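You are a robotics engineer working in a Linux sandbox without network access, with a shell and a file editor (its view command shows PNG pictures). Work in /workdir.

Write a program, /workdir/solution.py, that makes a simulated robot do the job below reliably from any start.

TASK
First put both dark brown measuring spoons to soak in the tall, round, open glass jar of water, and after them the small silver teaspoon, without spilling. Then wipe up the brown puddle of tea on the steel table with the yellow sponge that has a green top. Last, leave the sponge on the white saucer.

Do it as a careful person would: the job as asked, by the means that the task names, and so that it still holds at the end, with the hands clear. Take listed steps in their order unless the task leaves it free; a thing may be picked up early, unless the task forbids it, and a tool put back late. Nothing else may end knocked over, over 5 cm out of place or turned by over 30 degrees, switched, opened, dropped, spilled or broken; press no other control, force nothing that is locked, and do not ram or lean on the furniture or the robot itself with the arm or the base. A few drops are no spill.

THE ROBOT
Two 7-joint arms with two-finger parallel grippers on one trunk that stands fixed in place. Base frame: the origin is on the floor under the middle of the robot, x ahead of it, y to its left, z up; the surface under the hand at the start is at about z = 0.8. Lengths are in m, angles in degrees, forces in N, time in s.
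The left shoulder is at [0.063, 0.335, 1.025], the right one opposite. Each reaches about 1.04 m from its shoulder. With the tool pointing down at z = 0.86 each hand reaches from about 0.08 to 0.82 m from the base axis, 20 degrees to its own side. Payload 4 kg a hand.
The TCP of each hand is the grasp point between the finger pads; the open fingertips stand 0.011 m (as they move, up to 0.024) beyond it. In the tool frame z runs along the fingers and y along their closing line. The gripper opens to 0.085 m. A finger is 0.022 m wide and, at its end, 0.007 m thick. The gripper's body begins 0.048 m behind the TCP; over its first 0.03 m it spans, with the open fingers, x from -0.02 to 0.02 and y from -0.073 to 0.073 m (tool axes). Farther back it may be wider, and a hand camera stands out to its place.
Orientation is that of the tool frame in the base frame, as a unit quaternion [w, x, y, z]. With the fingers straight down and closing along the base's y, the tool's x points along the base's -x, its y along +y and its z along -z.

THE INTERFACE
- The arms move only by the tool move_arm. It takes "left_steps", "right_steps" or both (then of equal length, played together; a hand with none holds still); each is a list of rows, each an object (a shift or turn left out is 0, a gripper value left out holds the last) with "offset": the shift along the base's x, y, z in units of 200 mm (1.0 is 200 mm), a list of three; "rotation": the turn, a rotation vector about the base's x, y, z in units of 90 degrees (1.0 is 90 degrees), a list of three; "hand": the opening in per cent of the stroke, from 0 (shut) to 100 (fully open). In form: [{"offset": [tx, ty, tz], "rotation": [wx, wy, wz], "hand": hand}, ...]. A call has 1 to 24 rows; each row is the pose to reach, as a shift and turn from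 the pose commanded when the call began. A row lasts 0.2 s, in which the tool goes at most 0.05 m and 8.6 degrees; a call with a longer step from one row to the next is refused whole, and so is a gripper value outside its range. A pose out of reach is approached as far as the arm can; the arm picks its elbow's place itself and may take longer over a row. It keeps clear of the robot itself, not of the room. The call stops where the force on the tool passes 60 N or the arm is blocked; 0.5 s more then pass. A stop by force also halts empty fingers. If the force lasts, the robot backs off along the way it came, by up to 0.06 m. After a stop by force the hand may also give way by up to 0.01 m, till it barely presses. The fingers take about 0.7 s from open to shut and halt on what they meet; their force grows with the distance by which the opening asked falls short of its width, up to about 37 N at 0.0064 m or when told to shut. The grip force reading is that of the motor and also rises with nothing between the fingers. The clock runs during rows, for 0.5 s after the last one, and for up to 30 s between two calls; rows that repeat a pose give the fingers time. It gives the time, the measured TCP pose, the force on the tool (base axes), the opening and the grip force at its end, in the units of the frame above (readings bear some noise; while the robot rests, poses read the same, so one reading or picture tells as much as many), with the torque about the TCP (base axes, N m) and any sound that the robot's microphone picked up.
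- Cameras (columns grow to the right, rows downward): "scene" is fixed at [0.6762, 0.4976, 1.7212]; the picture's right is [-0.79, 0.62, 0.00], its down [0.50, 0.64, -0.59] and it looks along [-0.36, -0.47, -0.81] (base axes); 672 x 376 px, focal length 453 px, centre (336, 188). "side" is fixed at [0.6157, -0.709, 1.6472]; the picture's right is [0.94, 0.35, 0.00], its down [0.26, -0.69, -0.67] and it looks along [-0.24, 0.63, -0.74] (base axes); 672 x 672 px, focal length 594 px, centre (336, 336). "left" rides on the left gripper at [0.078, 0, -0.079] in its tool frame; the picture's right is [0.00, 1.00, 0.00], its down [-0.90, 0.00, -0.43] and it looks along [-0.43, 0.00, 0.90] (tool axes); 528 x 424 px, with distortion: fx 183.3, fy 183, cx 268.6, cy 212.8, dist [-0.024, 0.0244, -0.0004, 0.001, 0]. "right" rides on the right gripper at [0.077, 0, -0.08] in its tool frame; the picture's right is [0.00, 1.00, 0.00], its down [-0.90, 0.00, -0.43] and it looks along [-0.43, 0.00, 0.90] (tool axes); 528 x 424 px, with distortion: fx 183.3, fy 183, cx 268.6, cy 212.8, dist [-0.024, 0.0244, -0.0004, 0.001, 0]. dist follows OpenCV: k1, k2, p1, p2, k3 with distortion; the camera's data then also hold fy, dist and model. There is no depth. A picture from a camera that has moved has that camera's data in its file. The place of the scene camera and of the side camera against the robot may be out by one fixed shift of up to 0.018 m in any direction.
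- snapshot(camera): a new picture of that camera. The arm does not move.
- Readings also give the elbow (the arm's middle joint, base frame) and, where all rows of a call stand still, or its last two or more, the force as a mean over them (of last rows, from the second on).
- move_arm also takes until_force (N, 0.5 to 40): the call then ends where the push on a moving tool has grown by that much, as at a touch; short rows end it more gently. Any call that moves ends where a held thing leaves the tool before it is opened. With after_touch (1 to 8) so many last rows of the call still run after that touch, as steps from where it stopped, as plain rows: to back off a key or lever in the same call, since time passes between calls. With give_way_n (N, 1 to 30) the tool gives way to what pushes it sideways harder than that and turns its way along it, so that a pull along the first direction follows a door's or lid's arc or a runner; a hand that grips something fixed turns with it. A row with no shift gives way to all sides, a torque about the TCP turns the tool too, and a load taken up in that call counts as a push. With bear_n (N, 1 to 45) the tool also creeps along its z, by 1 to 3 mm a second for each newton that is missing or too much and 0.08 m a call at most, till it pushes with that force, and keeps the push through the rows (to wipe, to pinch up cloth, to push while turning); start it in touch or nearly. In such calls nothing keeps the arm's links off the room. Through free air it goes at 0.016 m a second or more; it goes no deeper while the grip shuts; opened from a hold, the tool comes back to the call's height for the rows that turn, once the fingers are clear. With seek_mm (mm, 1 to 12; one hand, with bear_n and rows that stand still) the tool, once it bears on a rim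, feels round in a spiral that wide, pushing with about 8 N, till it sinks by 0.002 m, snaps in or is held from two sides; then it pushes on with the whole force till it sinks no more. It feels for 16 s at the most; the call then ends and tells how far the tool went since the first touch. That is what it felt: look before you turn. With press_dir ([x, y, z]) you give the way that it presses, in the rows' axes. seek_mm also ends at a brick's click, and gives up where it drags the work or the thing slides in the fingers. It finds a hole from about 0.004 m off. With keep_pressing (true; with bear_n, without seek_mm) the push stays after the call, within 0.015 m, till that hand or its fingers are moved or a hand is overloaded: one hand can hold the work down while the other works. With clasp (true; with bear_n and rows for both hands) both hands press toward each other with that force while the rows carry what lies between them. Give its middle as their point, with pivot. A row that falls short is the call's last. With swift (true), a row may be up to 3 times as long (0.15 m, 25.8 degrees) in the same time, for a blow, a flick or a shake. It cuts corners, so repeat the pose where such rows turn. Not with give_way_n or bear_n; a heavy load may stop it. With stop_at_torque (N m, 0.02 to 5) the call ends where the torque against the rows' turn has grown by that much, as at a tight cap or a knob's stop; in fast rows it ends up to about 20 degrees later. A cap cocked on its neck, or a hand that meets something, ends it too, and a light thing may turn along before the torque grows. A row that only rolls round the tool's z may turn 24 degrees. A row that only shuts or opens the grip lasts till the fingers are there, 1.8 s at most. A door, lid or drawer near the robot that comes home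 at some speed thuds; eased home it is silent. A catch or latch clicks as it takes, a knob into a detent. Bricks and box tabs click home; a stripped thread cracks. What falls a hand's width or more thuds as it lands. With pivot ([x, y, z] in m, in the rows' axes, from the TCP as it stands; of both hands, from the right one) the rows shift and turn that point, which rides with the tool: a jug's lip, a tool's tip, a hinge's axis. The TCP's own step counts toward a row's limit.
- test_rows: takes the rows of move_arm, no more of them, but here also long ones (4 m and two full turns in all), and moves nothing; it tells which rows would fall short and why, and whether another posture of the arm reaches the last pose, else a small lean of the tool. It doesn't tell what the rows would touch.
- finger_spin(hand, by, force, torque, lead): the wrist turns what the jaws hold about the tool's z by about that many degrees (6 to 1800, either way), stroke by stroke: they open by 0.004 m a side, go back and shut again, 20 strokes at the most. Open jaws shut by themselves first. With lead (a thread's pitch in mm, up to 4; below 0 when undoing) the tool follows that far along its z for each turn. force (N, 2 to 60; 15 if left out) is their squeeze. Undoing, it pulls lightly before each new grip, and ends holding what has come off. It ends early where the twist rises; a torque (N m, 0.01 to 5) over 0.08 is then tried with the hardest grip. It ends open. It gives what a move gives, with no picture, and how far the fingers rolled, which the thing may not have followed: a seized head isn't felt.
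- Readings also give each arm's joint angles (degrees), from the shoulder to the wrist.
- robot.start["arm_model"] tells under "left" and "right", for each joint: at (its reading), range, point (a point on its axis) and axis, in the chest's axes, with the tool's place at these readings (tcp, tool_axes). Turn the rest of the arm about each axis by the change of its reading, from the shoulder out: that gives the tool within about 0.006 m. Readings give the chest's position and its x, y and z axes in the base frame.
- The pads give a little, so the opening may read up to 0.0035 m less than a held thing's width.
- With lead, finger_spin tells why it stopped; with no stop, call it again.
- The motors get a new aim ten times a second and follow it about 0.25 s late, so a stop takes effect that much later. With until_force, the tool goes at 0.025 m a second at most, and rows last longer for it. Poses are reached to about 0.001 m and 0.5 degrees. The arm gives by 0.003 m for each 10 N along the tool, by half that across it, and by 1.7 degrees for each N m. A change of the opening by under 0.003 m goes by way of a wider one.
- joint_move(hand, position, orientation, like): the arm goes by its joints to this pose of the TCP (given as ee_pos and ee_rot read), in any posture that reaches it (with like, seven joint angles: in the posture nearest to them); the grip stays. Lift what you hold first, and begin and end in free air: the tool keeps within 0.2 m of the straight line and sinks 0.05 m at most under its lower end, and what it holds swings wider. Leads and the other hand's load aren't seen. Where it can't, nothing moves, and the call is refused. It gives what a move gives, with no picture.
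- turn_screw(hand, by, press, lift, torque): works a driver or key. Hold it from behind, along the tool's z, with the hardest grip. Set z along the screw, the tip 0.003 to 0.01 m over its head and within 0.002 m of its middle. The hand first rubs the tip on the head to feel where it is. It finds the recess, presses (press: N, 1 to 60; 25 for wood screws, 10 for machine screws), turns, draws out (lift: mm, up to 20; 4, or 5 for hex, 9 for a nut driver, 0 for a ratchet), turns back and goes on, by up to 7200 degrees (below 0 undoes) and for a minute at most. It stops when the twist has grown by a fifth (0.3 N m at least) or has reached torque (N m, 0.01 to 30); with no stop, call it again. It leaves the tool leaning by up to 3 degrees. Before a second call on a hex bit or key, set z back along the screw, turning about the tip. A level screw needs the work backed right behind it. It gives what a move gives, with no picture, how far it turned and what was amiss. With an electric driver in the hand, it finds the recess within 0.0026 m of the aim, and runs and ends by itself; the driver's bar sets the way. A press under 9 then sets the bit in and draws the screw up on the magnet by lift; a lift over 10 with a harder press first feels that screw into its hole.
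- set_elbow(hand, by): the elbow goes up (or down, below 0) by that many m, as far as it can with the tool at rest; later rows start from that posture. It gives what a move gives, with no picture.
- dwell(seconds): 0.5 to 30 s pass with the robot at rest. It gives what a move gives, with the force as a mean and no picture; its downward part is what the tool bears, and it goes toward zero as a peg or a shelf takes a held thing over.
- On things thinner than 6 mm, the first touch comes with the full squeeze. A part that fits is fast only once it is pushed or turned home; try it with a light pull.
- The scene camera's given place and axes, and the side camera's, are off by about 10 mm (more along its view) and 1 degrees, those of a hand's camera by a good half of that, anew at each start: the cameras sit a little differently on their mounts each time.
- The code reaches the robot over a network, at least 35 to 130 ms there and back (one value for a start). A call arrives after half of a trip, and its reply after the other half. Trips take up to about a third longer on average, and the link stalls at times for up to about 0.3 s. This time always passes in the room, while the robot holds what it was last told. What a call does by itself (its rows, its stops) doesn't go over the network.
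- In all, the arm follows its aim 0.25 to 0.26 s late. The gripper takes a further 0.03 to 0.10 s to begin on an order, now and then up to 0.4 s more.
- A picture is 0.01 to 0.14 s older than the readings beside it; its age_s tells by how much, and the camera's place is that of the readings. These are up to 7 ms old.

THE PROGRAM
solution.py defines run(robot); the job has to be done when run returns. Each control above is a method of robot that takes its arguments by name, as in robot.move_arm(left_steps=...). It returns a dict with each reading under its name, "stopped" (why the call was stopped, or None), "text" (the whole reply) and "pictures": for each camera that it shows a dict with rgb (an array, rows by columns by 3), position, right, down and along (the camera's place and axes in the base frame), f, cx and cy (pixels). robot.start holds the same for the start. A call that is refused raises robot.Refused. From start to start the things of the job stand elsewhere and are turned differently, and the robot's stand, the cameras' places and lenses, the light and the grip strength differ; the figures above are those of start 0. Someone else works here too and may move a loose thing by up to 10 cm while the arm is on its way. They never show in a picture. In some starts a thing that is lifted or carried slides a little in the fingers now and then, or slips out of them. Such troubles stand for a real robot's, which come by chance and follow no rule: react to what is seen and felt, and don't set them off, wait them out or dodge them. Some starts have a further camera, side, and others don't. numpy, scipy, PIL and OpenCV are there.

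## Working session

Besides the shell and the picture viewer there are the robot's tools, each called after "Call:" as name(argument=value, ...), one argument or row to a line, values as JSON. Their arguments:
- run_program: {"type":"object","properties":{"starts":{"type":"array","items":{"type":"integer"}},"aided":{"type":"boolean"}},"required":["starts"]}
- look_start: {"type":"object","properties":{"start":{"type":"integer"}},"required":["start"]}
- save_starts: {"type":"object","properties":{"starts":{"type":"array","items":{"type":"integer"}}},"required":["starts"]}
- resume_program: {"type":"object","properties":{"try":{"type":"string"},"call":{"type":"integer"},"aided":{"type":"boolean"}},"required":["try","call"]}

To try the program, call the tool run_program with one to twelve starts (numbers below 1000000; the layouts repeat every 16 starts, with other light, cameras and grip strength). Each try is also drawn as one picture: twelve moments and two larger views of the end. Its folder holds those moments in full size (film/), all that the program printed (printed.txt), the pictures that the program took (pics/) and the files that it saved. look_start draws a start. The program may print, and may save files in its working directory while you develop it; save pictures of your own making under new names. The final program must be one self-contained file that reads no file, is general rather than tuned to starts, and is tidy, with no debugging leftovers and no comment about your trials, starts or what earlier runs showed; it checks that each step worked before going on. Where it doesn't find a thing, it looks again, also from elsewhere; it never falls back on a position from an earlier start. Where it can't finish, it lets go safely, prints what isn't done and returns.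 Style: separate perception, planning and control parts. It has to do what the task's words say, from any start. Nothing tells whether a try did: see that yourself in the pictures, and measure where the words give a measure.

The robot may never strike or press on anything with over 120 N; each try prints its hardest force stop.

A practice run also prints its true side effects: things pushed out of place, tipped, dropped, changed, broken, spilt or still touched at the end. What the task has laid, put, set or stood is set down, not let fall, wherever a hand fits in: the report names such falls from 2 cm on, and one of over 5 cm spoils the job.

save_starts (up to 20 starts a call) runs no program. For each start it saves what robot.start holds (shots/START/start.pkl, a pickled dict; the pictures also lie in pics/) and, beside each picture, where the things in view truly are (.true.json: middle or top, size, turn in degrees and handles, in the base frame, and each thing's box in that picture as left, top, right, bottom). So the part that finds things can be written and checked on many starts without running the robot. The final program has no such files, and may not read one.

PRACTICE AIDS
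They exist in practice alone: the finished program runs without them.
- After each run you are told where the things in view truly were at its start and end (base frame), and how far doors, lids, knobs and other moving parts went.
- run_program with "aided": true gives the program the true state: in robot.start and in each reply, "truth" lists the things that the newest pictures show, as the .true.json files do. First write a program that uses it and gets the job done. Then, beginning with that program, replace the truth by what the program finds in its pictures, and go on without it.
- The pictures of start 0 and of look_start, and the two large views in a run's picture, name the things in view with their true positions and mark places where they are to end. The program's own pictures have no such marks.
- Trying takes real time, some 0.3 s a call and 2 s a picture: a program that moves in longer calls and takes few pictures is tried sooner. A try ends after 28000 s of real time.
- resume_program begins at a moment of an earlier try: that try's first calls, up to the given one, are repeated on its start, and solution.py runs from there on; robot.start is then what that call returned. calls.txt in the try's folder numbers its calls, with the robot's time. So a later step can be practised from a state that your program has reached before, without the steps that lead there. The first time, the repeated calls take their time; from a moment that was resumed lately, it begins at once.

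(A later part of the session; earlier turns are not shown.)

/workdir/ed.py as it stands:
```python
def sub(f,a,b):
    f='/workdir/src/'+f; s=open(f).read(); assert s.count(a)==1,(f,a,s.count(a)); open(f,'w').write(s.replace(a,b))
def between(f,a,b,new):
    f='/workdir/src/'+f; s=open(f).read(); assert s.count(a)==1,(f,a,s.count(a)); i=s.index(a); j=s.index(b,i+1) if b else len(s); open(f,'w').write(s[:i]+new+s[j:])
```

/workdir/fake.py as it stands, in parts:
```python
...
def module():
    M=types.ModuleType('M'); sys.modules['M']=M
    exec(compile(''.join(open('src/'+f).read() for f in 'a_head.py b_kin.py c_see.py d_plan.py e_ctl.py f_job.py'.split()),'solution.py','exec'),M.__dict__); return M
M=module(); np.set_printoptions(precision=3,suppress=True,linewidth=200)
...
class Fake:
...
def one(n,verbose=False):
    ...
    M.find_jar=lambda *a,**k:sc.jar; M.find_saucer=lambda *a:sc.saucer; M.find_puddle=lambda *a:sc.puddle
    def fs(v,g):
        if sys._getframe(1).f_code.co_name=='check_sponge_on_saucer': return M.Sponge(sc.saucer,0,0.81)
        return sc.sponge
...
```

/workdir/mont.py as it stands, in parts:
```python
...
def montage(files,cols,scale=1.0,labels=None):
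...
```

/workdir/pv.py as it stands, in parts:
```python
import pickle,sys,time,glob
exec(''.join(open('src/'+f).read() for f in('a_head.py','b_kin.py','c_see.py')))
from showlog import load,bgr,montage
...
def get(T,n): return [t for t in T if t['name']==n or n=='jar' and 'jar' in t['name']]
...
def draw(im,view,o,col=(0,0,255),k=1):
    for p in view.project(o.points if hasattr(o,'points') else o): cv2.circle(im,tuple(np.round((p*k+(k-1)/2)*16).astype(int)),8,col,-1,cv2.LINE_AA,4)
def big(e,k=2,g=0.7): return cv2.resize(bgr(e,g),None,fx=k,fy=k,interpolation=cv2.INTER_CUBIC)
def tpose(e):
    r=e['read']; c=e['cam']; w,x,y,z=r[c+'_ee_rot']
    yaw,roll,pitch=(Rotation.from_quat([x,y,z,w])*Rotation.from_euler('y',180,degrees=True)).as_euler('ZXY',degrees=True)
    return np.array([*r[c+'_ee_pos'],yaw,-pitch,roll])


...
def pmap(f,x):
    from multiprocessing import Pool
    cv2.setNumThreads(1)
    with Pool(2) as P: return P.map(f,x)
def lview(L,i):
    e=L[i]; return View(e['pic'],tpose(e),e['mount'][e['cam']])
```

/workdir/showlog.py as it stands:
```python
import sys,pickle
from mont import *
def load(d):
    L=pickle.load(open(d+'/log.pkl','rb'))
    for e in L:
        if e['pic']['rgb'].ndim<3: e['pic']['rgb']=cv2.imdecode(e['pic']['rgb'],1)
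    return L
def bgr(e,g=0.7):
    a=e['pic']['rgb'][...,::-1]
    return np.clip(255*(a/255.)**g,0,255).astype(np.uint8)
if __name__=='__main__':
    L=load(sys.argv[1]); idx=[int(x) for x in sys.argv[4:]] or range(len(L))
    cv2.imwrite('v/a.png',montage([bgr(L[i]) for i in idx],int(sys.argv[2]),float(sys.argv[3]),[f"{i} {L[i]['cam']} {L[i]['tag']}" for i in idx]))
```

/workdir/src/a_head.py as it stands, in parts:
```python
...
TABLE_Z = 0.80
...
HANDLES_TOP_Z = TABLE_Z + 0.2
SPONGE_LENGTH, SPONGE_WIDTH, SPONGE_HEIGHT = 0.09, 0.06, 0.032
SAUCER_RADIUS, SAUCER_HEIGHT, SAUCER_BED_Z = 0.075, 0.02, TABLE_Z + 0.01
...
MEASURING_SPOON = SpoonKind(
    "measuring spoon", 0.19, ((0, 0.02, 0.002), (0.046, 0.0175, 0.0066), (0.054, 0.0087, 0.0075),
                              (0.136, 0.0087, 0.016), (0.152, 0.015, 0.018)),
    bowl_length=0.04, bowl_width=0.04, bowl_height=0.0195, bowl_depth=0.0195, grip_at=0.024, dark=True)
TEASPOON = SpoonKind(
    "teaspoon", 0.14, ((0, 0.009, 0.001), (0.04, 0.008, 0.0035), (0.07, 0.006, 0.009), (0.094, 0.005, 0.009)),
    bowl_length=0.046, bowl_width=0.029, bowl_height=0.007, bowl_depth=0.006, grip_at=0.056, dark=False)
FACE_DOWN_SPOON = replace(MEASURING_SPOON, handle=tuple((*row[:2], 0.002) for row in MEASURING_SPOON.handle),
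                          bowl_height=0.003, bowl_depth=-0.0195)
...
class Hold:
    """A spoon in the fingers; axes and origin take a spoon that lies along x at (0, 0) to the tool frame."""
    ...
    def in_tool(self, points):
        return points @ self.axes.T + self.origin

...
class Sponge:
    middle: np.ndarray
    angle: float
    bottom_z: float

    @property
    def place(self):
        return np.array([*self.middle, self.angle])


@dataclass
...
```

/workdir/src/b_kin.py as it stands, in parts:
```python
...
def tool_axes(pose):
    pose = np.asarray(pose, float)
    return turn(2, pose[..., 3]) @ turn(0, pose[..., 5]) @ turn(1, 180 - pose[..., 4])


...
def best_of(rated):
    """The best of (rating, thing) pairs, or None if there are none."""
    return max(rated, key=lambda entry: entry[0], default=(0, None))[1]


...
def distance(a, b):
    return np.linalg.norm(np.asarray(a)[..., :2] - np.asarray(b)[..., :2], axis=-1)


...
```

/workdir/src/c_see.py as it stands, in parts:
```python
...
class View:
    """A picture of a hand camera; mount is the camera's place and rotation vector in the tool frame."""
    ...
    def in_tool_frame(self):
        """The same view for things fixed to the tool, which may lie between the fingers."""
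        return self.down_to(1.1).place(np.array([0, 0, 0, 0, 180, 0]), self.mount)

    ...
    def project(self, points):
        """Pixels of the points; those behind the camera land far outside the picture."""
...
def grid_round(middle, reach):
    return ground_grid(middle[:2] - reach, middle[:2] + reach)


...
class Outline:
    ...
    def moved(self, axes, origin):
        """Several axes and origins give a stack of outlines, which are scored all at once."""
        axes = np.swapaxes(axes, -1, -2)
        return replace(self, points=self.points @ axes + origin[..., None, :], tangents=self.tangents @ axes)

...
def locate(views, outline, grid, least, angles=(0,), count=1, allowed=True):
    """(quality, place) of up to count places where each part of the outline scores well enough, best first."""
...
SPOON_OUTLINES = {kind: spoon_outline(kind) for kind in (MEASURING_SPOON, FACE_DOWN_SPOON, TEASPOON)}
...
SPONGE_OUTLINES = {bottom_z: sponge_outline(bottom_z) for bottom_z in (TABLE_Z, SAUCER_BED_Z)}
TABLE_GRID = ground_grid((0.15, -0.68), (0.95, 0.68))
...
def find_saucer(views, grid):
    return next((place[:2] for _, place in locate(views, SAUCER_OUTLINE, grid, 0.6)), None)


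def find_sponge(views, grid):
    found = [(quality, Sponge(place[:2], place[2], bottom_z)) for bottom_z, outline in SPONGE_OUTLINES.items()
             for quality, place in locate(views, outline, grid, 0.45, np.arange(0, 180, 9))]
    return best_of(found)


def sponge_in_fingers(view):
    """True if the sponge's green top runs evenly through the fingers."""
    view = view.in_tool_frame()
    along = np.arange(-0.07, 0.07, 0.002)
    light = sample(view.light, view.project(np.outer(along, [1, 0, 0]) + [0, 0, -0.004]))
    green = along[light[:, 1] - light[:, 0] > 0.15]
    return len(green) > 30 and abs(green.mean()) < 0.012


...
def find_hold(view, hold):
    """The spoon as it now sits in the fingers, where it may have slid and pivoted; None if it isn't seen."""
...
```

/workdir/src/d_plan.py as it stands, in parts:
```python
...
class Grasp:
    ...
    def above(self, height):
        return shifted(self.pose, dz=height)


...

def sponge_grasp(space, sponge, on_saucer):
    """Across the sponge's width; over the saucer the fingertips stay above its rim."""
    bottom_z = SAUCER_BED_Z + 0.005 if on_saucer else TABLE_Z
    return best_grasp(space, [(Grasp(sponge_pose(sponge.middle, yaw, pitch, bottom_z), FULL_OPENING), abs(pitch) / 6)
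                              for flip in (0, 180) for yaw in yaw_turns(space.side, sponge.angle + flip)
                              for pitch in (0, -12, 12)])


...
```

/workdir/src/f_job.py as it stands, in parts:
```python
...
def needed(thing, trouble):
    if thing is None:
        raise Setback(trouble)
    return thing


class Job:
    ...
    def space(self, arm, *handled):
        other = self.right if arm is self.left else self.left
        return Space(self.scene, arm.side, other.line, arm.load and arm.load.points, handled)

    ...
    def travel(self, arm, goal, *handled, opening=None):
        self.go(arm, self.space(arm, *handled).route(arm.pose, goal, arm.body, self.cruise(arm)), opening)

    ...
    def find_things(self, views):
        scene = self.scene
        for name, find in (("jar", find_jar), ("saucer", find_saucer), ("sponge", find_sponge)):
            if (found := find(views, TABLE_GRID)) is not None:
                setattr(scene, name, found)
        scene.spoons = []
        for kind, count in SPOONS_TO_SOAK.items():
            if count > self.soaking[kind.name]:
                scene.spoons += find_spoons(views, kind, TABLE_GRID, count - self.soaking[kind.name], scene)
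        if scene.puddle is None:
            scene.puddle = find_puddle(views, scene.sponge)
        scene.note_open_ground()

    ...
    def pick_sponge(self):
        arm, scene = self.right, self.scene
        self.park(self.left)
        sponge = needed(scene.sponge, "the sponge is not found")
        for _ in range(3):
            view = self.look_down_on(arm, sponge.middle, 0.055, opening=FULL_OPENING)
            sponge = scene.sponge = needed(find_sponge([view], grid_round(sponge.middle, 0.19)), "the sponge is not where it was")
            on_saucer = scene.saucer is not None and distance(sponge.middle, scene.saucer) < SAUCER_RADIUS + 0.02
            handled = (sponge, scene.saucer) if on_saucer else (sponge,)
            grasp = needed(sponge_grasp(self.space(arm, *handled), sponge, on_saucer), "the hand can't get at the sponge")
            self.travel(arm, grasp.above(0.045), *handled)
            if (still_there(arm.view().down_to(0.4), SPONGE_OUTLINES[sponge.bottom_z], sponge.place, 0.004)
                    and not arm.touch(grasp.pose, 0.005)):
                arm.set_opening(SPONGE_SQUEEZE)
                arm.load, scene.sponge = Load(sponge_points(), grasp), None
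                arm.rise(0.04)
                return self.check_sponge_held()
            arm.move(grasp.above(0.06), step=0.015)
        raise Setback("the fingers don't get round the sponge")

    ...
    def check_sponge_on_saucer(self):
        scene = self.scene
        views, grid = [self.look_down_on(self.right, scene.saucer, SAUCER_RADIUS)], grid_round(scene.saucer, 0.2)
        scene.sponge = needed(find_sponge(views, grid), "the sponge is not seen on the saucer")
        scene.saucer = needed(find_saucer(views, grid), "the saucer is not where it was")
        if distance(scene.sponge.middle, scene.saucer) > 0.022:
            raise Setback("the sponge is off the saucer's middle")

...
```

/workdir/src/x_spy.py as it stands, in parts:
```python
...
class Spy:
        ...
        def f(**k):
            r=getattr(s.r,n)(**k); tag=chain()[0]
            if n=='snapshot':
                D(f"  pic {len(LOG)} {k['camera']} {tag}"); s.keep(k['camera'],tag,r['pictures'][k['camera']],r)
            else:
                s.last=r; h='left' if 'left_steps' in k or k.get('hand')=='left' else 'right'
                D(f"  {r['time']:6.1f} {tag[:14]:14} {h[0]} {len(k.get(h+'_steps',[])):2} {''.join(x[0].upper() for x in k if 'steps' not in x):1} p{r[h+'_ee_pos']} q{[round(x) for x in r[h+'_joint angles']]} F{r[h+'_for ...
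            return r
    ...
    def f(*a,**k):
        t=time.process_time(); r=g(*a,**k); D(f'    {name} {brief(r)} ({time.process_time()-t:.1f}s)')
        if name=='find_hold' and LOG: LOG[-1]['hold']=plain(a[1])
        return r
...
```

```bash
cd /workdir && python - <<'E'
from ed import *
sub('a_head.py','SPONGE_LENGTH, SPONGE_WIDTH, SPONGE_HEIGHT = 0.09, 0.06, 0.032','SPONGE_LENGTH, SPONGE_WIDTH, SPONGE_HEIGHT = 0.095, 0.064, 0.03')
between('c_see.py','def find_sponge(','def sponge_in_fingers','''def find_sponge(views, grid, saucer):
    """The sponge, on the table or on the saucer."""
    found = [(quality, Sponge(place[:2], place[2], bottom_z)) for bottom_z, outline in SPONGE_OUTLINES.items()
             for quality, place in locate(views, outline, grid, 0.4, np.arange(0, 180, 9))]
    return best_of((quality, sponge) for quality, sponge in found
                   if sponge.raised == (saucer is not None and distance(sponge.middle, saucer) < SAUCER_RADIUS + 0.015))


''')
sub('a_head.py','''    bottom_z: float

''','''    bottom_z: float

    @property
    def raised(self):
        return self.bottom_z > TABLE_Z

''')
between('f_job.py','''        for name, find in (("jar"''','''        scene.spoons = []''','''        finders = {"jar": find_jar, "saucer": find_saucer, "sponge": lambda *where: find_sponge(*where, scene.saucer)}
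        for name, find in finders.items():
            if (found := find(views, TABLE_GRID)) is not None:
                setattr(scene, name, found)
''')
between('f_job.py','''            sponge = scene.sponge = needed(''','''            self.travel(arm, grasp.above(0.045), *handled)''','''            sponge = scene.sponge = needed(find_sponge([view], grid_round(sponge.middle, 0.19), scene.saucer),
                                           "the sponge is not where it was")
            handled = (sponge, scene.saucer) if sponge.raised else (sponge,)
            grasp = needed(sponge_grasp(self.space(arm, *handled), sponge), "the hand can't get at the sponge")
''')
sub('f_job.py','''        scene.sponge = needed(find_sponge(views, grid), "the sponge is not seen on the saucer")
        scene.saucer = needed(find_saucer(views, grid), "the saucer is not where it was")
''','''        scene.saucer = needed(find_saucer(views, grid), "the saucer is not where it was")
        scene.sponge = needed(find_sponge(views, grid, scene.saucer), "the sponge is not seen on the saucer")
''')
sub('d_plan.py','def sponge_grasp(space, sponge, on_saucer):','def sponge_grasp(space, sponge):')
sub('d_plan.py','if on_saucer else','if sponge.raised else')
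s=open('fake.py').read(); open('fake.py','w').write(s.replace('def fs(v,g):','def fs(v,g,s):'))
E
for s in 2 4 7 11; do echo == $s; grep -E "find_standing|find_hold|plan_dip|SETBACK.*slip|find_tea" runs/012_start$s/dbg.txt | cut -c1-150 | sed 's/  */ /g;s/np.float64//g;s/array//g'; done; grep -B6 -m1 "slipped out" runs/012_start2/dbg.txt | grep -v truth | cut -c1-200
python - <<'E'
exec(open('/workdir/pv.py').read())
ims=[];lab=[]
for n in (2,4,7,11):
    L=load(f'runs/012_start{n}'); I=[i for i,e in enumerate(L) if e['tag'] in('look_into_jar','look_from_both_sides')][4:6]
    for i in I:
        e=L[i]; v=lview(L,i); u=(v.project(np.array([*e['scene']['jar'],0.88]))*4).astype(int); u=np.clip(u,220,[1800,1400]); im=big(e,4); ims.append(im[u[1]-220:u[1]+220,u[0]-220:u[0]+220]); lab.append(f'{n} {i}')
cv2.imwrite('v/a.png',montage(ims,4,1,lab))
E
```

```text
== 2
 plan_dip Dip(release=([ 0.7293, 0.3221, 0.9801, 320. , 75.8774, 0. ]), spot=([-0.0224, 0.0122]), bowl_z=(0.8377449533915122)) 
 find_hold hold bowl[0.1447 0.0009 0.0056] end[-0.0256 -0.0001 0.0199] ang 94.8 (1.6s)
 find_standing [[[-0.025 0.015 0.824 ] [ 0.032 -0.028 0.9783]]] (2.3s)
 plan_dip Dip(release=([ 0.7352, 0.3491, 0.9878, 340. , 87.8774, 0. ]), spot=([0.0068, 0.0188]), bowl_z=(0.8417608732382375)) (
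 find_hold hold bowl[ 0.1347 -0.0003 0.0124] end[-0.0361 0.0001 0.0188] ang 92.1 (1.6s)
 plan_dip Dip(release=([ 0.7438, 0.3463, 0.9847, 340. , 84.1295, 0. ]), spot=([0.0162, 0.0154]), bowl_z=(0.8495063726995077)) (
 find_hold hold bowl[ 0.1348 -0.0003 0.0126] end[-0.036 0.0001 0.0185] ang 92.0 (1.7s)
 find_standing [[[ 0.015 0.015 0.824 ] [ 0.04 -0.016 0.9893]], [[-0.029 0.015 0.824 ] [ 0.012 -0.004 0.9879]]] (2.7s)
 plan_dip Dip(release=([ 0.7103, 0.3084, 0.9872, 300. , 72.9357, 0. ]), spot=([-0.0167, -0.0212]), bowl_z=(0.924070000263559)) 
SETBACK the left arm did not arrive: what it held slipped out
 plan_dip Dip(release=([ 0.7103, 0.3084, 0.9872, 300. , 72.9357, 0. ]), spot=([-0.0167, -0.0212]), bowl_z=(0.9240700002635591))
 find_hold hold bowl[ 0.0556 -0.0002 0.0235] end[-0.0613 -0.0026 0.0161] ang 86.3 (1.7s)
 plan_dip Dip(release=([ 0.7098, 0.3097, 0.9896, 300. , 66.3439, 0. ]), spot=([-0.0167, -0.0212]), bowl_z=(0.9292556766452568))
 find_hold hold bowl[ 0.0547 -0.0001 0.0253] end[-0.0619 -0.004 0.0142] ang 84.5 (1.8s)
 find_standing [[[0.007 0.015 0.824 ] [0.044 0. 0.9892]], [[-0.029 0.011 0.824 ] [ 0.04 -0.028 0.9744]]] (2.3s)
 find_standing [[[-0.005 -0.017 0.843 ] [ 0.02 -0.028 0.9568]]] (1.3s)
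== 4
 plan_dip Dip(release=([ 0.5965, 0.0417, 0.9801, 280. , 75.8774, 0. ]), spot=([-0.0093, 0.0238]), bowl_z=(0.8377449533915123)) 
 find_hold hold bowl[0.1458 0.0016 0.0002] end[-0.0239 -0.0002 0.0203] ang 96.8 (1.7s)
 plan_dip Dip(release=([ 0.595 , 0.0409, 0.9809, 280. , 76.7737, 0. ]), spot=([-0.0093, 0.0238]), bowl_z=(0.8389387998331118)) 
 find_hold hold bowl[0.146 0.0016 0.0007] end[-0.0238 -0.0002 0.0196] ang 96.3 (1.7s)
 find_standing [[[-0.013 0.027 0.84 ] [ 0.004 -0.044 0.9935]]] (2.2s)
 plan_dip Dip(release=([ 0.6202, 0.0574, 0.9874, 310. , 87.8774, 0. ]), spot=([0.0185, 0.009 ]), bowl_z=(0.8413904930952854)) (
 find_hold hold bowl[ 0.1444 -0.0017 0.0019] end[-0.0255 0.0001 0.0203] ang 96.2 (1.7s)
 find_standing [[[-0.013 0.027 0.84 ] [ 0.004 -0.044 0.9935]], [[ 0.027 0.011 0.824] [ 0.016 -0.036 0.987]]] (2.4s)
 plan_dip Dip(release=([ 0.6171, 0.0711, 0.9782, 280. , 72.9357, 0. ]), spot=([0.0162, 0.0232]), bowl_z=(0.9150251665106687)) (
 find_hold hold bowl[ 0.0598 -0.0002 0.0152] end[-0.057 0.0001 0.0236] ang 94.1 (1.8s)
 find_standing [[[-0.013 0.027 0.84 ] [ 0.008 -0.044 0.993]], [[ 0.031 0.007 0.824 ] [ 0.012 -0.012 0.9919]]] (2.1s)
 find_standing [] (1.2s)
 find_tea_left [] (0.0s)
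== 7
 plan_dip Dip(release=([ 0.808 , 0.1924, 0.9801, 320. , 75.8774, 0. ]), spot=([-0.0224, 0.0122]), bowl_z=(0.8377449533915122)) 
 find_hold hold bowl[ 0.1386 -0.0004 0.0125] end[-0.0322 0. 0.019 ] ang 92.2 (1.7s)
 plan_dip Dip(release=([ 0.8175, 0.1915, 0.9774, 320. , 72.1795, 0. ]), spot=([-0.0115, 0.0096]), bowl_z=(0.8416640949845989)) 
 find_hold hold bowl[ 0.1384 -0.0003 0.0117] end[-0.0323 -0. 0.0193] ang 92.5 (1.7s)
 find_standing [[[-0.021 0.019 0.824 ] [ 0.032 -0.024 0.9797]]] (2.6s)
 plan_dip Dip(release=([ 0.8078, 0.2106, 0.9877, 330. , 87.8774, 0. ]), spot=([0.0007, 0.0112]), bowl_z=(0.8416601187807358)) (
 find_hold hold bowl[0.1432 0.0003 0.0101] end[-0.0275 -0. 0.0192] ang 93.1 (1.6s)
 plan_dip Dip(release=([ 0.7882, 0.1868, 0.9861, 330. , 85.0517, 0. ]), spot=([-0.0187, -0.0123]), bowl_z=(0.842589044798622)) 
 find_hold hold bowl[0.1433 0.0003 0.0102] end[-0.0274 -0. 0.019 ] ang 93.0 (1.6s)
 find_standing [[[-0.017 -0.017 0.824 ] [ 0.032 -0.032 0.9861]], [[-0.021 0.019 0.824 ] [ 0.044 -0.02 0.9762]]] (2.4s)
 plan_dip Dip(release=([ 0.8195, 0.2207, 0.9874, 330. , 72.9357, 0. ]), spot=([0.0125, 0.0217]), bowl_z=(0.9242867758562184)) (
 find_hold hold bowl[0.0591 0.0005 0.017 ] end[-0.0579 0.0007 0.0215] ang 92.2 (1.8s)
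 find_standing [[[-0.021 -0.005 0.824] [ 0.028 -0.044 0.982]], [[-0.017 0.023 0.824 ] [ 0.032 -0.024 0.9799]]] (2.3s)
 find_standing [[[ 0.015 -0.017 0.843] [ 0.012 -0.016 0.96 ]]] (1.2s)
 find_tea_left [] (0.0s)
== 11
 plan_dip Dip(release=([ 0.6767, -0.0472, 0.9801, 300. , 75.8774, 0. ]), spot=([-0.0168, 0.0192]), bowl_z=(0.8377449533915123))
 find_hold hold bowl[ 0.1447 -0.0019 0.0088] end[-0.0258 0.0001 0.0192] ang 93.5 (1.5s)
 plan_dip Dip(release=([ 0.687 , -0.0412, 0.9788, 300. , 73.5181, 0. ]), spot=([-0.0082, 0.0242]), bowl_z=(0.8374753891619666))
 find_hold hold bowl[ 0.1448 -0.002 0.0089] end[-0.0258 0.0002 0.0191] ang 93.4 (1.6s)
 find_standing [[[-0.009 0.031 0.824 ] [ 0.016 -0.032 0.9799]]] (2.1s)
 plan_dip Dip(release=([ 0.6692, -0.0281, 0.9909, 310. , 87.8774, -8. ]), spot=([-0.025 , -0.0014]), bowl_z=(0.8463134304054853
 find_hold hold bowl[ 0.1448 -0.0008 0.0098] end[-0.0259 0.0001 0.0193] ang 93.2 (1.6s)
 plan_dip Dip(release=([ 0.6697, -0.0277, 0.9887, 310. , 85.1842, -8. ]), spot=([-0.025 , -0.0014]), bowl_z=(0.8451460736017435
 find_hold hold bowl[ 0.1449 -0.0008 0.0096] end[-0.0258 0.0001 0.0192] ang 93.2 (1.7s)
 find_standing [[[-0.009 0.031 0.824 ] [ 0.02 -0.032 0.9792]], [[-0.029 -0.001 0.824 ] [ 0.036 0.008 0.9808]]] (2.3s)
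 plan_dip Dip(release=([ 0.6522, -0.028 , 0.9782, 290. , 72.9357, 0. ]), spot=([-0.0256, 0.012 ]), bowl_z=(0.9150251665106687))
 find_hold hold bowl[ 0.0613 -0.0003 0.0162] end[-0.0556 -0.0034 0.023 ] ang 93.3 (1.8s)
 find_standing [[[-0.001 0.027 0.824 ] [ 0.024 -0.036 0.9799]], [[0.023 0.023 0.84 ] [0.028 0.024 1.0099]]] (2.5s)
 find_standing [[[-0.017 0.019 0.827] [-0.04 0.044 0.939]]] (1.3s)
 find_tea_left [] (0.0s)
    still_there True (0.1s)
   213.1 pinch          l  3   p[0.4183, 0.4684, 0.8252] q[-29, 30, -11, 116, 9, 35, 104] F[0.3, -0.4, -0.1] w0.0241 g0.2  
   214.3 pinch          l  1   p[0.4183, 0.4684, 0.8252] q[-29, 30, -11, 116, 9, 35, 104] F[-0.8, 0.6, 1.1] w0.0072 g42.6  
   216.3 pinch          l  6   p[0.4187, 0.468, 0.8743] q[-31, 24, -13, 113, 7, 44, 106] F[-0.6, -0.5, 0.2] w0.0072 g42.7  
    plan_dip Dip(release=array([ 0.7103, 0.3084, 0.9872, 300. , 72.9357, 0. ]), spot=array([-0.0167, -0.0212]), bowl_z=np.float64(0.924070000263559)) (1.0s)
   221.7 dip_spoon      l 18   p[0.525, 0.4098, 1.08] q[-13, 22, -6, 72, 2, 86, 48] F[-0.1, -0.1, 0.5] w0.0 g34.0 stopped in row 18 (left hand): the held thing left the tool; the commanded pose  
SETBACK the left arm did not arrive: what it held slipped out
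```

View /workdir/v/a.png

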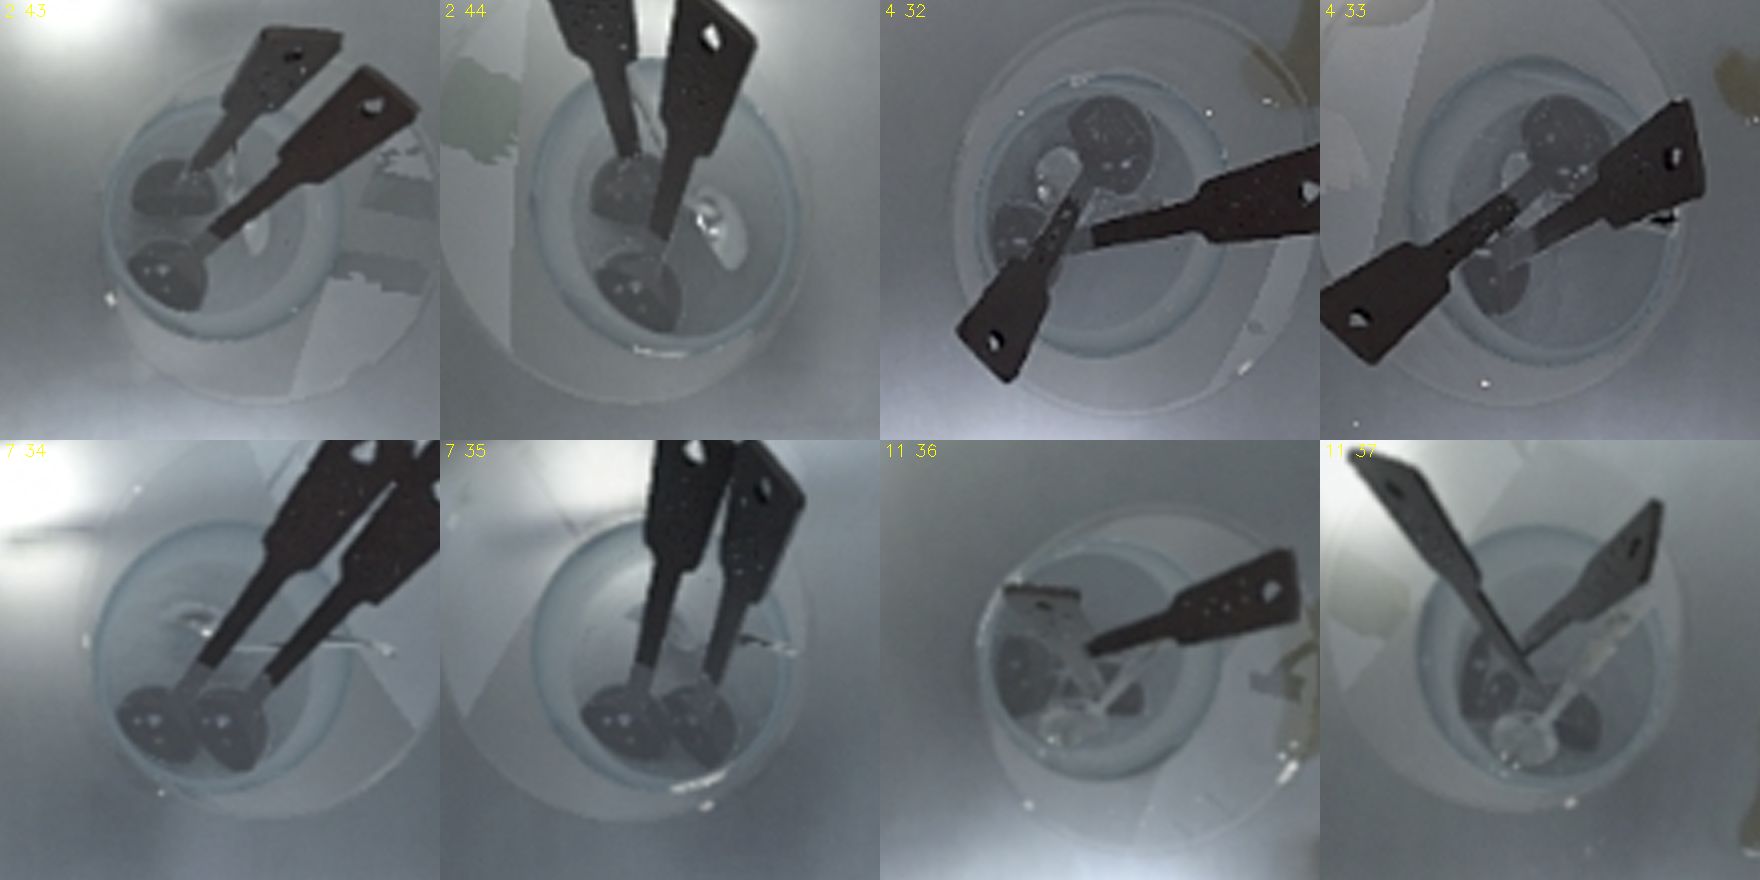

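```bash
cd /workdir && cat > t5.py <<'E'
exec(open('pv.py').read())
K={'measuring spoon':MEASURING_SPOON,'teaspoon':TEASPOON,'measuring spoon down':FACE_DOWN_SPOON}
J=[]
for d in sorted(glob.glob(sys.argv[1])):
    L=load(d); prev=-9
    for i,e in enumerate(L):
        if 'hold' in e and e['truth']:
            if i-prev>3: J.append((d,i,e,Hold(K[e['hold']['kind']],e['hold']['axes'],e['hold']['origin'])))
            prev=i
def one(j):
    d,i,e,h=j; v=View(e['pic'],tpose(e),e['mount']['left']); p=tpose(e); t=min(get(e['truth'],h.kind.name),key=lambda t:np.linalg.norm(t['centre']-p[:3]))
    c=(t['centre']-p[:3])@tool_axes(p); f=find_hold(v,h); loc=np.array([0.001,0,0.803] if h.kind.dark else [0,0,0.807])
    im=big(e,2); o=SPOON_OUTLINES[h.kind]; vt=v.in_tool_frame(); draw(im,vt,o.moved(h.axes,h.origin),(0,255,0),2)
    if f: draw(im,vt,o.moved(f.axes,f.origin),(0,0,255),2)
    return f"{d[5:]} {i} {h.kind.name[:3]} true-plan {np.round(1000*(c-h.in_tool(loc)),1)} true-found {f and np.round(1000*(c-f.in_tool(loc)),1)} ang {h.angle:.1f} {f and round(f.angle,1)}",im[:640,430:650]
R=pmap(one,J)
for r in R: print(r[0])
cv2.imwrite('v/a.png',montage([r[1] for r in R[:24]],8 if len(R)>12 else 12,0.75,[r[0][9:15] for r in R]))
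E
python t5.py 'runs/012*'
```

```text
012_start11 14 mea true-plan [-1.3 -0.6  1.8] true-found [ 0.6  0.5 -0.8] ang 95.9 93.5
012_start11 23 mea true-plan [-1.2 -0.3  1.9] true-found [ 0.7  0.1 -1.4] ang 95.9 93.2
012_start11 34 tea true-plan [ 0.4 -0.3  1.7] true-found [0.  1.2 1.7] ang 92.9 93.3
012_start2 14 mea true-plan [-1.4  0.3  1.8] true-found [ 0.2 -0.2  0.7] ang 95.9 94.8
012_start2 21 mea true-plan [-12.9  -0.9   4.9] true-found [-0.6 -0.7  0.4] ang 95.9 92.1
012_start2 39 tea true-plan [-5.2 -0.1  3.6] true-found [-0.1  1.1  1.9] ang 92.9 86.3
012_start4 14 mea true-plan [-0.7  0.7  1.7] true-found [-0.8 -0.2  3.4] ang 95.9 96.8
012_start4 23 mea true-plan [-2.1 -1.6  2.1] true-found [-0.6 -0.7  2.9] ang 95.9 96.2
012_start4 30 tea true-plan [-1.   0.2  0.7] true-found [0.1 0.3 1.1] ang 92.9 94.1
012_start7 14 mea true-plan [-8.9 -0.2  5. ] true-found [-0.5  0.   0.4] ang 95.9 92.2
012_start7 23 mea true-plan [-3.7  0.2  3.2] true-found [-0.1  0.1 -0.2] ang 95.9 93.1
012_start7 32 tea true-plan [-1.5 -0.2  1.2] true-found [ 0.4 -0.8  1.3] ang 92.9 92.2
```

View /workdir/v/a.png

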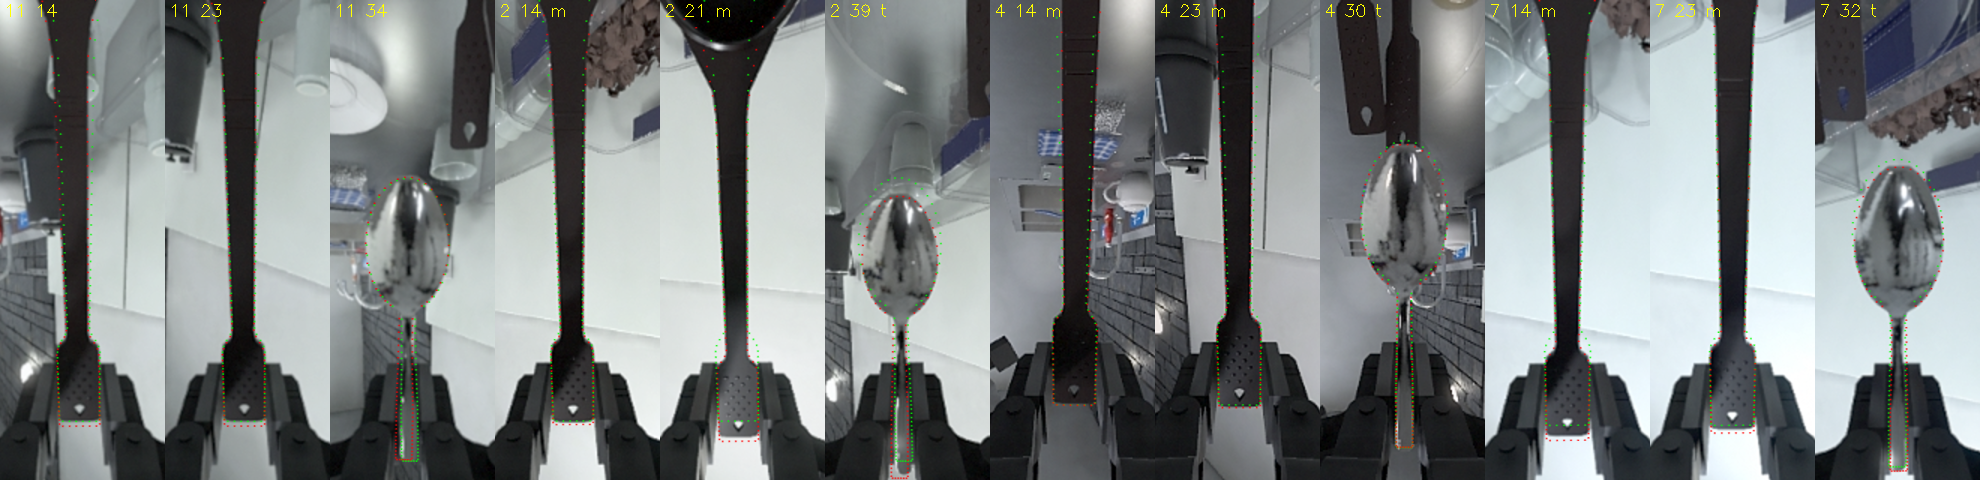

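```bash
cd /workdir && ls && cat mk.sh ed.py && wc -l src/*.py && cat src/a_head.py
```

```text
base.py
dbg.txt
dev.py
ed.py
fake.py
geo.py
kin.py
lay.py
log.pkl
mk.sh
mkset.py
mont.py
mounts.pkl
mounts2.pkl
mounts3.pkl
mounts4.pkl
mounts5.pkl
pics
pv.py
runs
shots
showlog.py
solution.py
src
start0
t1.py
t2.py
t3.py
t4.py
t5.py
v
#!/bin/sh
cd /workdir/src && cat a_head.py b_kin.py c_see.py d_plan.py e_ctl.py f_job.py $1 > ../solution.py && python -c "import ast;ast.parse(open('/workdir/solution.py').read())"
def sub(f,a,b):
    f='/workdir/src/'+f; s=open(f).read(); assert s.count(a)==1,(f,a,s.count(a)); open(f,'w').write(s.replace(a,b))
def between(f,a,b,new):
    f='/workdir/src/'+f; s=open(f).read(); assert s.count(a)==1,(f,a,s.count(a)); i=s.index(a); j=s.index(b,i+1) if b else len(s); open(f,'w').write(s[:i]+new+s[j:])
  190 src/a_head.py
  146 src/b_kin.py
  511 src/c_see.py
  350 src/d_plan.py
  136 src/e_ctl.py
  358 src/f_job.py
  113 src/x_aided.py
   34 src/x_collect.py
   23 src/x_elbow.py
   29 src/x_grip.py
   68 src/x_spy.py
 1958 total
"""Soak three spoons in the jar, wipe up the tea, leave the sponge on the saucer.

Parts: the things, geometry and kinematics, perception, planning, control, the job.
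Lengths are in metres and angles in degrees, all in the robot's base frame.
"""
import contextlib
import copy
import functools
import itertools
from dataclasses import dataclass, field, replace

import cv2
import numpy as np
from scipy import fft, ndimage, optimize
from scipy.spatial import ConvexHull
from scipy.spatial.transform import Rotation

# ======================================================================================
# The things
# ======================================================================================

TABLE_Z = 0.80
JAR_RADIUS, JAR_INNER_RADIUS = 0.05, 0.047
JAR_FLOOR_Z, WATER_Z, JAR_RIM_Z = TABLE_Z + 0.004, TABLE_Z + 0.078, TABLE_Z + 0.164
HANDLES_TOP_Z = TABLE_Z + 0.2
SPONGE_LENGTH, SPONGE_WIDTH, SPONGE_HEIGHT = 0.095, 0.064, 0.03
SAUCER_RADIUS, SAUCER_HEIGHT, SAUCER_BED_Z = 0.075, 0.02, TABLE_Z + 0.01


@dataclass(frozen=True)
class SpoonKind:
    """The shape of a lying spoon; handle lists (distance from the end, width, height) along the handle."""
    name: str
    length: float
    handle: tuple
    bowl_length: float
    bowl_width: float
    bowl_height: float
    bowl_depth: float
    grip_at: float
    dark: bool

    @property
    def bowl_at(self):
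        return self.length - self.bowl_length / 2

    def width(self, along):
        return np.interp(along, *np.array(self.handle)[:, [0, 1]].T)

    def height(self, along):
        return np.interp(along, *np.array(self.handle)[:, [0, 2]].T)


MEASURING_SPOON = SpoonKind(
    "measuring spoon", 0.19, ((0, 0.02, 0.002), (0.046, 0.0175, 0.0066), (0.054, 0.0087, 0.0075),
                              (0.136, 0.0087, 0.016), (0.152, 0.015, 0.018)),
    bowl_length=0.04, bowl_width=0.04, bowl_height=0.0195, bowl_depth=0.0195, grip_at=0.024, dark=True)
TEASPOON = SpoonKind(
    "teaspoon", 0.14, ((0, 0.009, 0.001), (0.04, 0.008, 0.0035), (0.07, 0.006, 0.009), (0.094, 0.005, 0.009)),
    bowl_length=0.046, bowl_width=0.029, bowl_height=0.007, bowl_depth=0.006, grip_at=0.056, dark=False)
FACE_DOWN_SPOON = replace(MEASURING_SPOON, handle=tuple((*row[:2], 0.002) for row in MEASURING_SPOON.handle),
                          bowl_height=0.003, bowl_depth=-0.0195)
WAYS_TO_LIE = {MEASURING_SPOON: (MEASURING_SPOON, FACE_DOWN_SPOON), TEASPOON: (TEASPOON,)}


@dataclass(eq=False)
class Spoon:
    """A spoon on the table: its middle and the direction of its bowl."""
    kind: SpoonKind
    middle: np.ndarray
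    angle: float

    @property
    def place(self):
        return np.array([*self.middle, self.angle])

    def point(self, along, height=0.0):
        """A point of its middle line, measured from the end of the handle."""
        return np.array([*(self.middle + (along - self.kind.length / 2) * heading(self.angle)), TABLE_Z + height])

    @property
    def end(self):
        return self.point(0, self.kind.height(0))

    @property
    def bowl(self):
        return self.point(self.kind.bowl_at, self.kind.bowl_height)


@dataclass
class Hold:
    """A spoon in the fingers; axes and origin take a spoon that lies along x at (0, 0) to the tool frame."""
    kind: SpoonKind
    axes: np.ndarray
    origin: np.ndarray

    @classmethod
    def taken(cls, spoon, pose):
        to_tool = tool_axes(pose).T
        return cls(spoon.kind, to_tool @ turn(2, spoon.angle), to_tool @ ([*spoon.middle, 0] - pose[:3]))

    def slipped(self, pivot, dx, dz=0.0, twist=0.0, dy=0.0):
        pinch, turned = np.array([0, 0, 0.021]), turn(1, pivot) @ turn(2, twist)
        return Hold(self.kind, turned @ self.axes, turned @ (self.origin - pinch) + pinch + [dx, dy, dz])

    def in_tool(self, points):
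        return points @ self.axes.T + self.origin

    @property
    def end(self):
        return self.in_tool(Spoon(self.kind, np.zeros(2), 0).end)

    @property
    def bowl(self):
        return self.in_tool(Spoon(self.kind, np.zeros(2), 0).bowl)

    @property
    def angle(self):
        """From the fingers' direction toward the camera's side."""
        x, _, z = self.bowl - self.end
        return np.degrees(np.arctan2(x, z))

    def points(self):
        """Points on the spoon's skin, in the tool frame."""
        kind, lying = self.kind, Spoon(self.kind, np.zeros(2), 0)
        handle = [lying.point(along, kind.height(along)) + [0, side * kind.width(along) / 2, 0]
                  for along in np.arange(0, kind.length - kind.bowl_length, 0.014) for side in (-1, 1)]
        bowl = [lying.bowl + [size * x * kind.bowl_length / 2, size * y * kind.bowl_width / 2, -depth * kind.bowl_depth]
                for size, depth, step in ((1, 0, 30), (0.75, 0.66, 60), (0, 1, 360))
                for x, y in heading(np.arange(0, 360, step))]
        return self.in_tool(np.array(handle + bowl))


@dataclass
class Sponge:
    middle: np.ndarray
    angle: float
    bottom_z: float

    @property
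    def raised(self):
        return self.bottom_z > TABLE_Z

    @property
    def place(self):
        return np.array([*self.middle, self.angle])


@dataclass
class Scene:
    """What has been found on the table. standing holds (bowl, end) of the spoons in the jar, from the jar's axis."""
    jar: np.ndarray = None
    spoons: list = field(default_factory=list)
    standing: list = field(default_factory=list)
    sponge: Sponge = None
    saucer: np.ndarray = None
    puddle: np.ndarray = None
    open_ground: list = field(default_factory=list)

    def lying(self, kind):
        return [spoon for spoon in self.spoons if spoon.kind.name == kind.name]

    def update_spoons(self, seen):
        """Each spoon just seen replaces the nearest known one of its kind."""
        for spoon in seen:
            if known := [other for other in self.lying(spoon.kind) if other not in seen]:
                self.spoons.remove(min(known, key=lambda other: distance(other.middle, spoon.middle)))
            self.spoons.append(spoon)

    def blocks(self):
        """Each thing with its outline as a rounded segment, and the height of its top."""
        if self.jar is not None:
            yield self.jar, self.jar, self.jar, JAR_RADIUS + 0.005, HANDLES_TOP_Z
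        if self.saucer is not None:
            yield self.saucer, self.saucer, self.saucer, SAUCER_RADIUS, TABLE_Z + SAUCER_HEIGHT
        if self.sponge is not None:
            half = 0.025 * heading(self.sponge.angle)
            yield self.sponge, self.sponge.middle - half, self.sponge.middle + half, 0.035, self.sponge.bottom_z + SPONGE_HEIGHT
        for spoon in self.spoons:
            top = TABLE_Z + abs(spoon.kind.bowl_depth) + 0.005
            yield spoon, spoon.end[:2], spoon.bowl[:2], spoon.kind.width(0) / 2, top
            yield spoon, spoon.bowl[:2], spoon.bowl[:2], spoon.kind.bowl_width / 2, top

    def note_open_ground(self):
        """The table between the things of the job is free; beyond them anything may stand."""
        for _, a, b, radius, _ in self.blocks():
            self.open_ground += [point[:2] for end in (a, b) for point in ring(end, radius + 0.03, TABLE_Z)]
        if self.puddle is not None:
            self.open_ground += [point[:2] for point in ring(self.puddle.mean(0), 0.1, TABLE_Z)]
```

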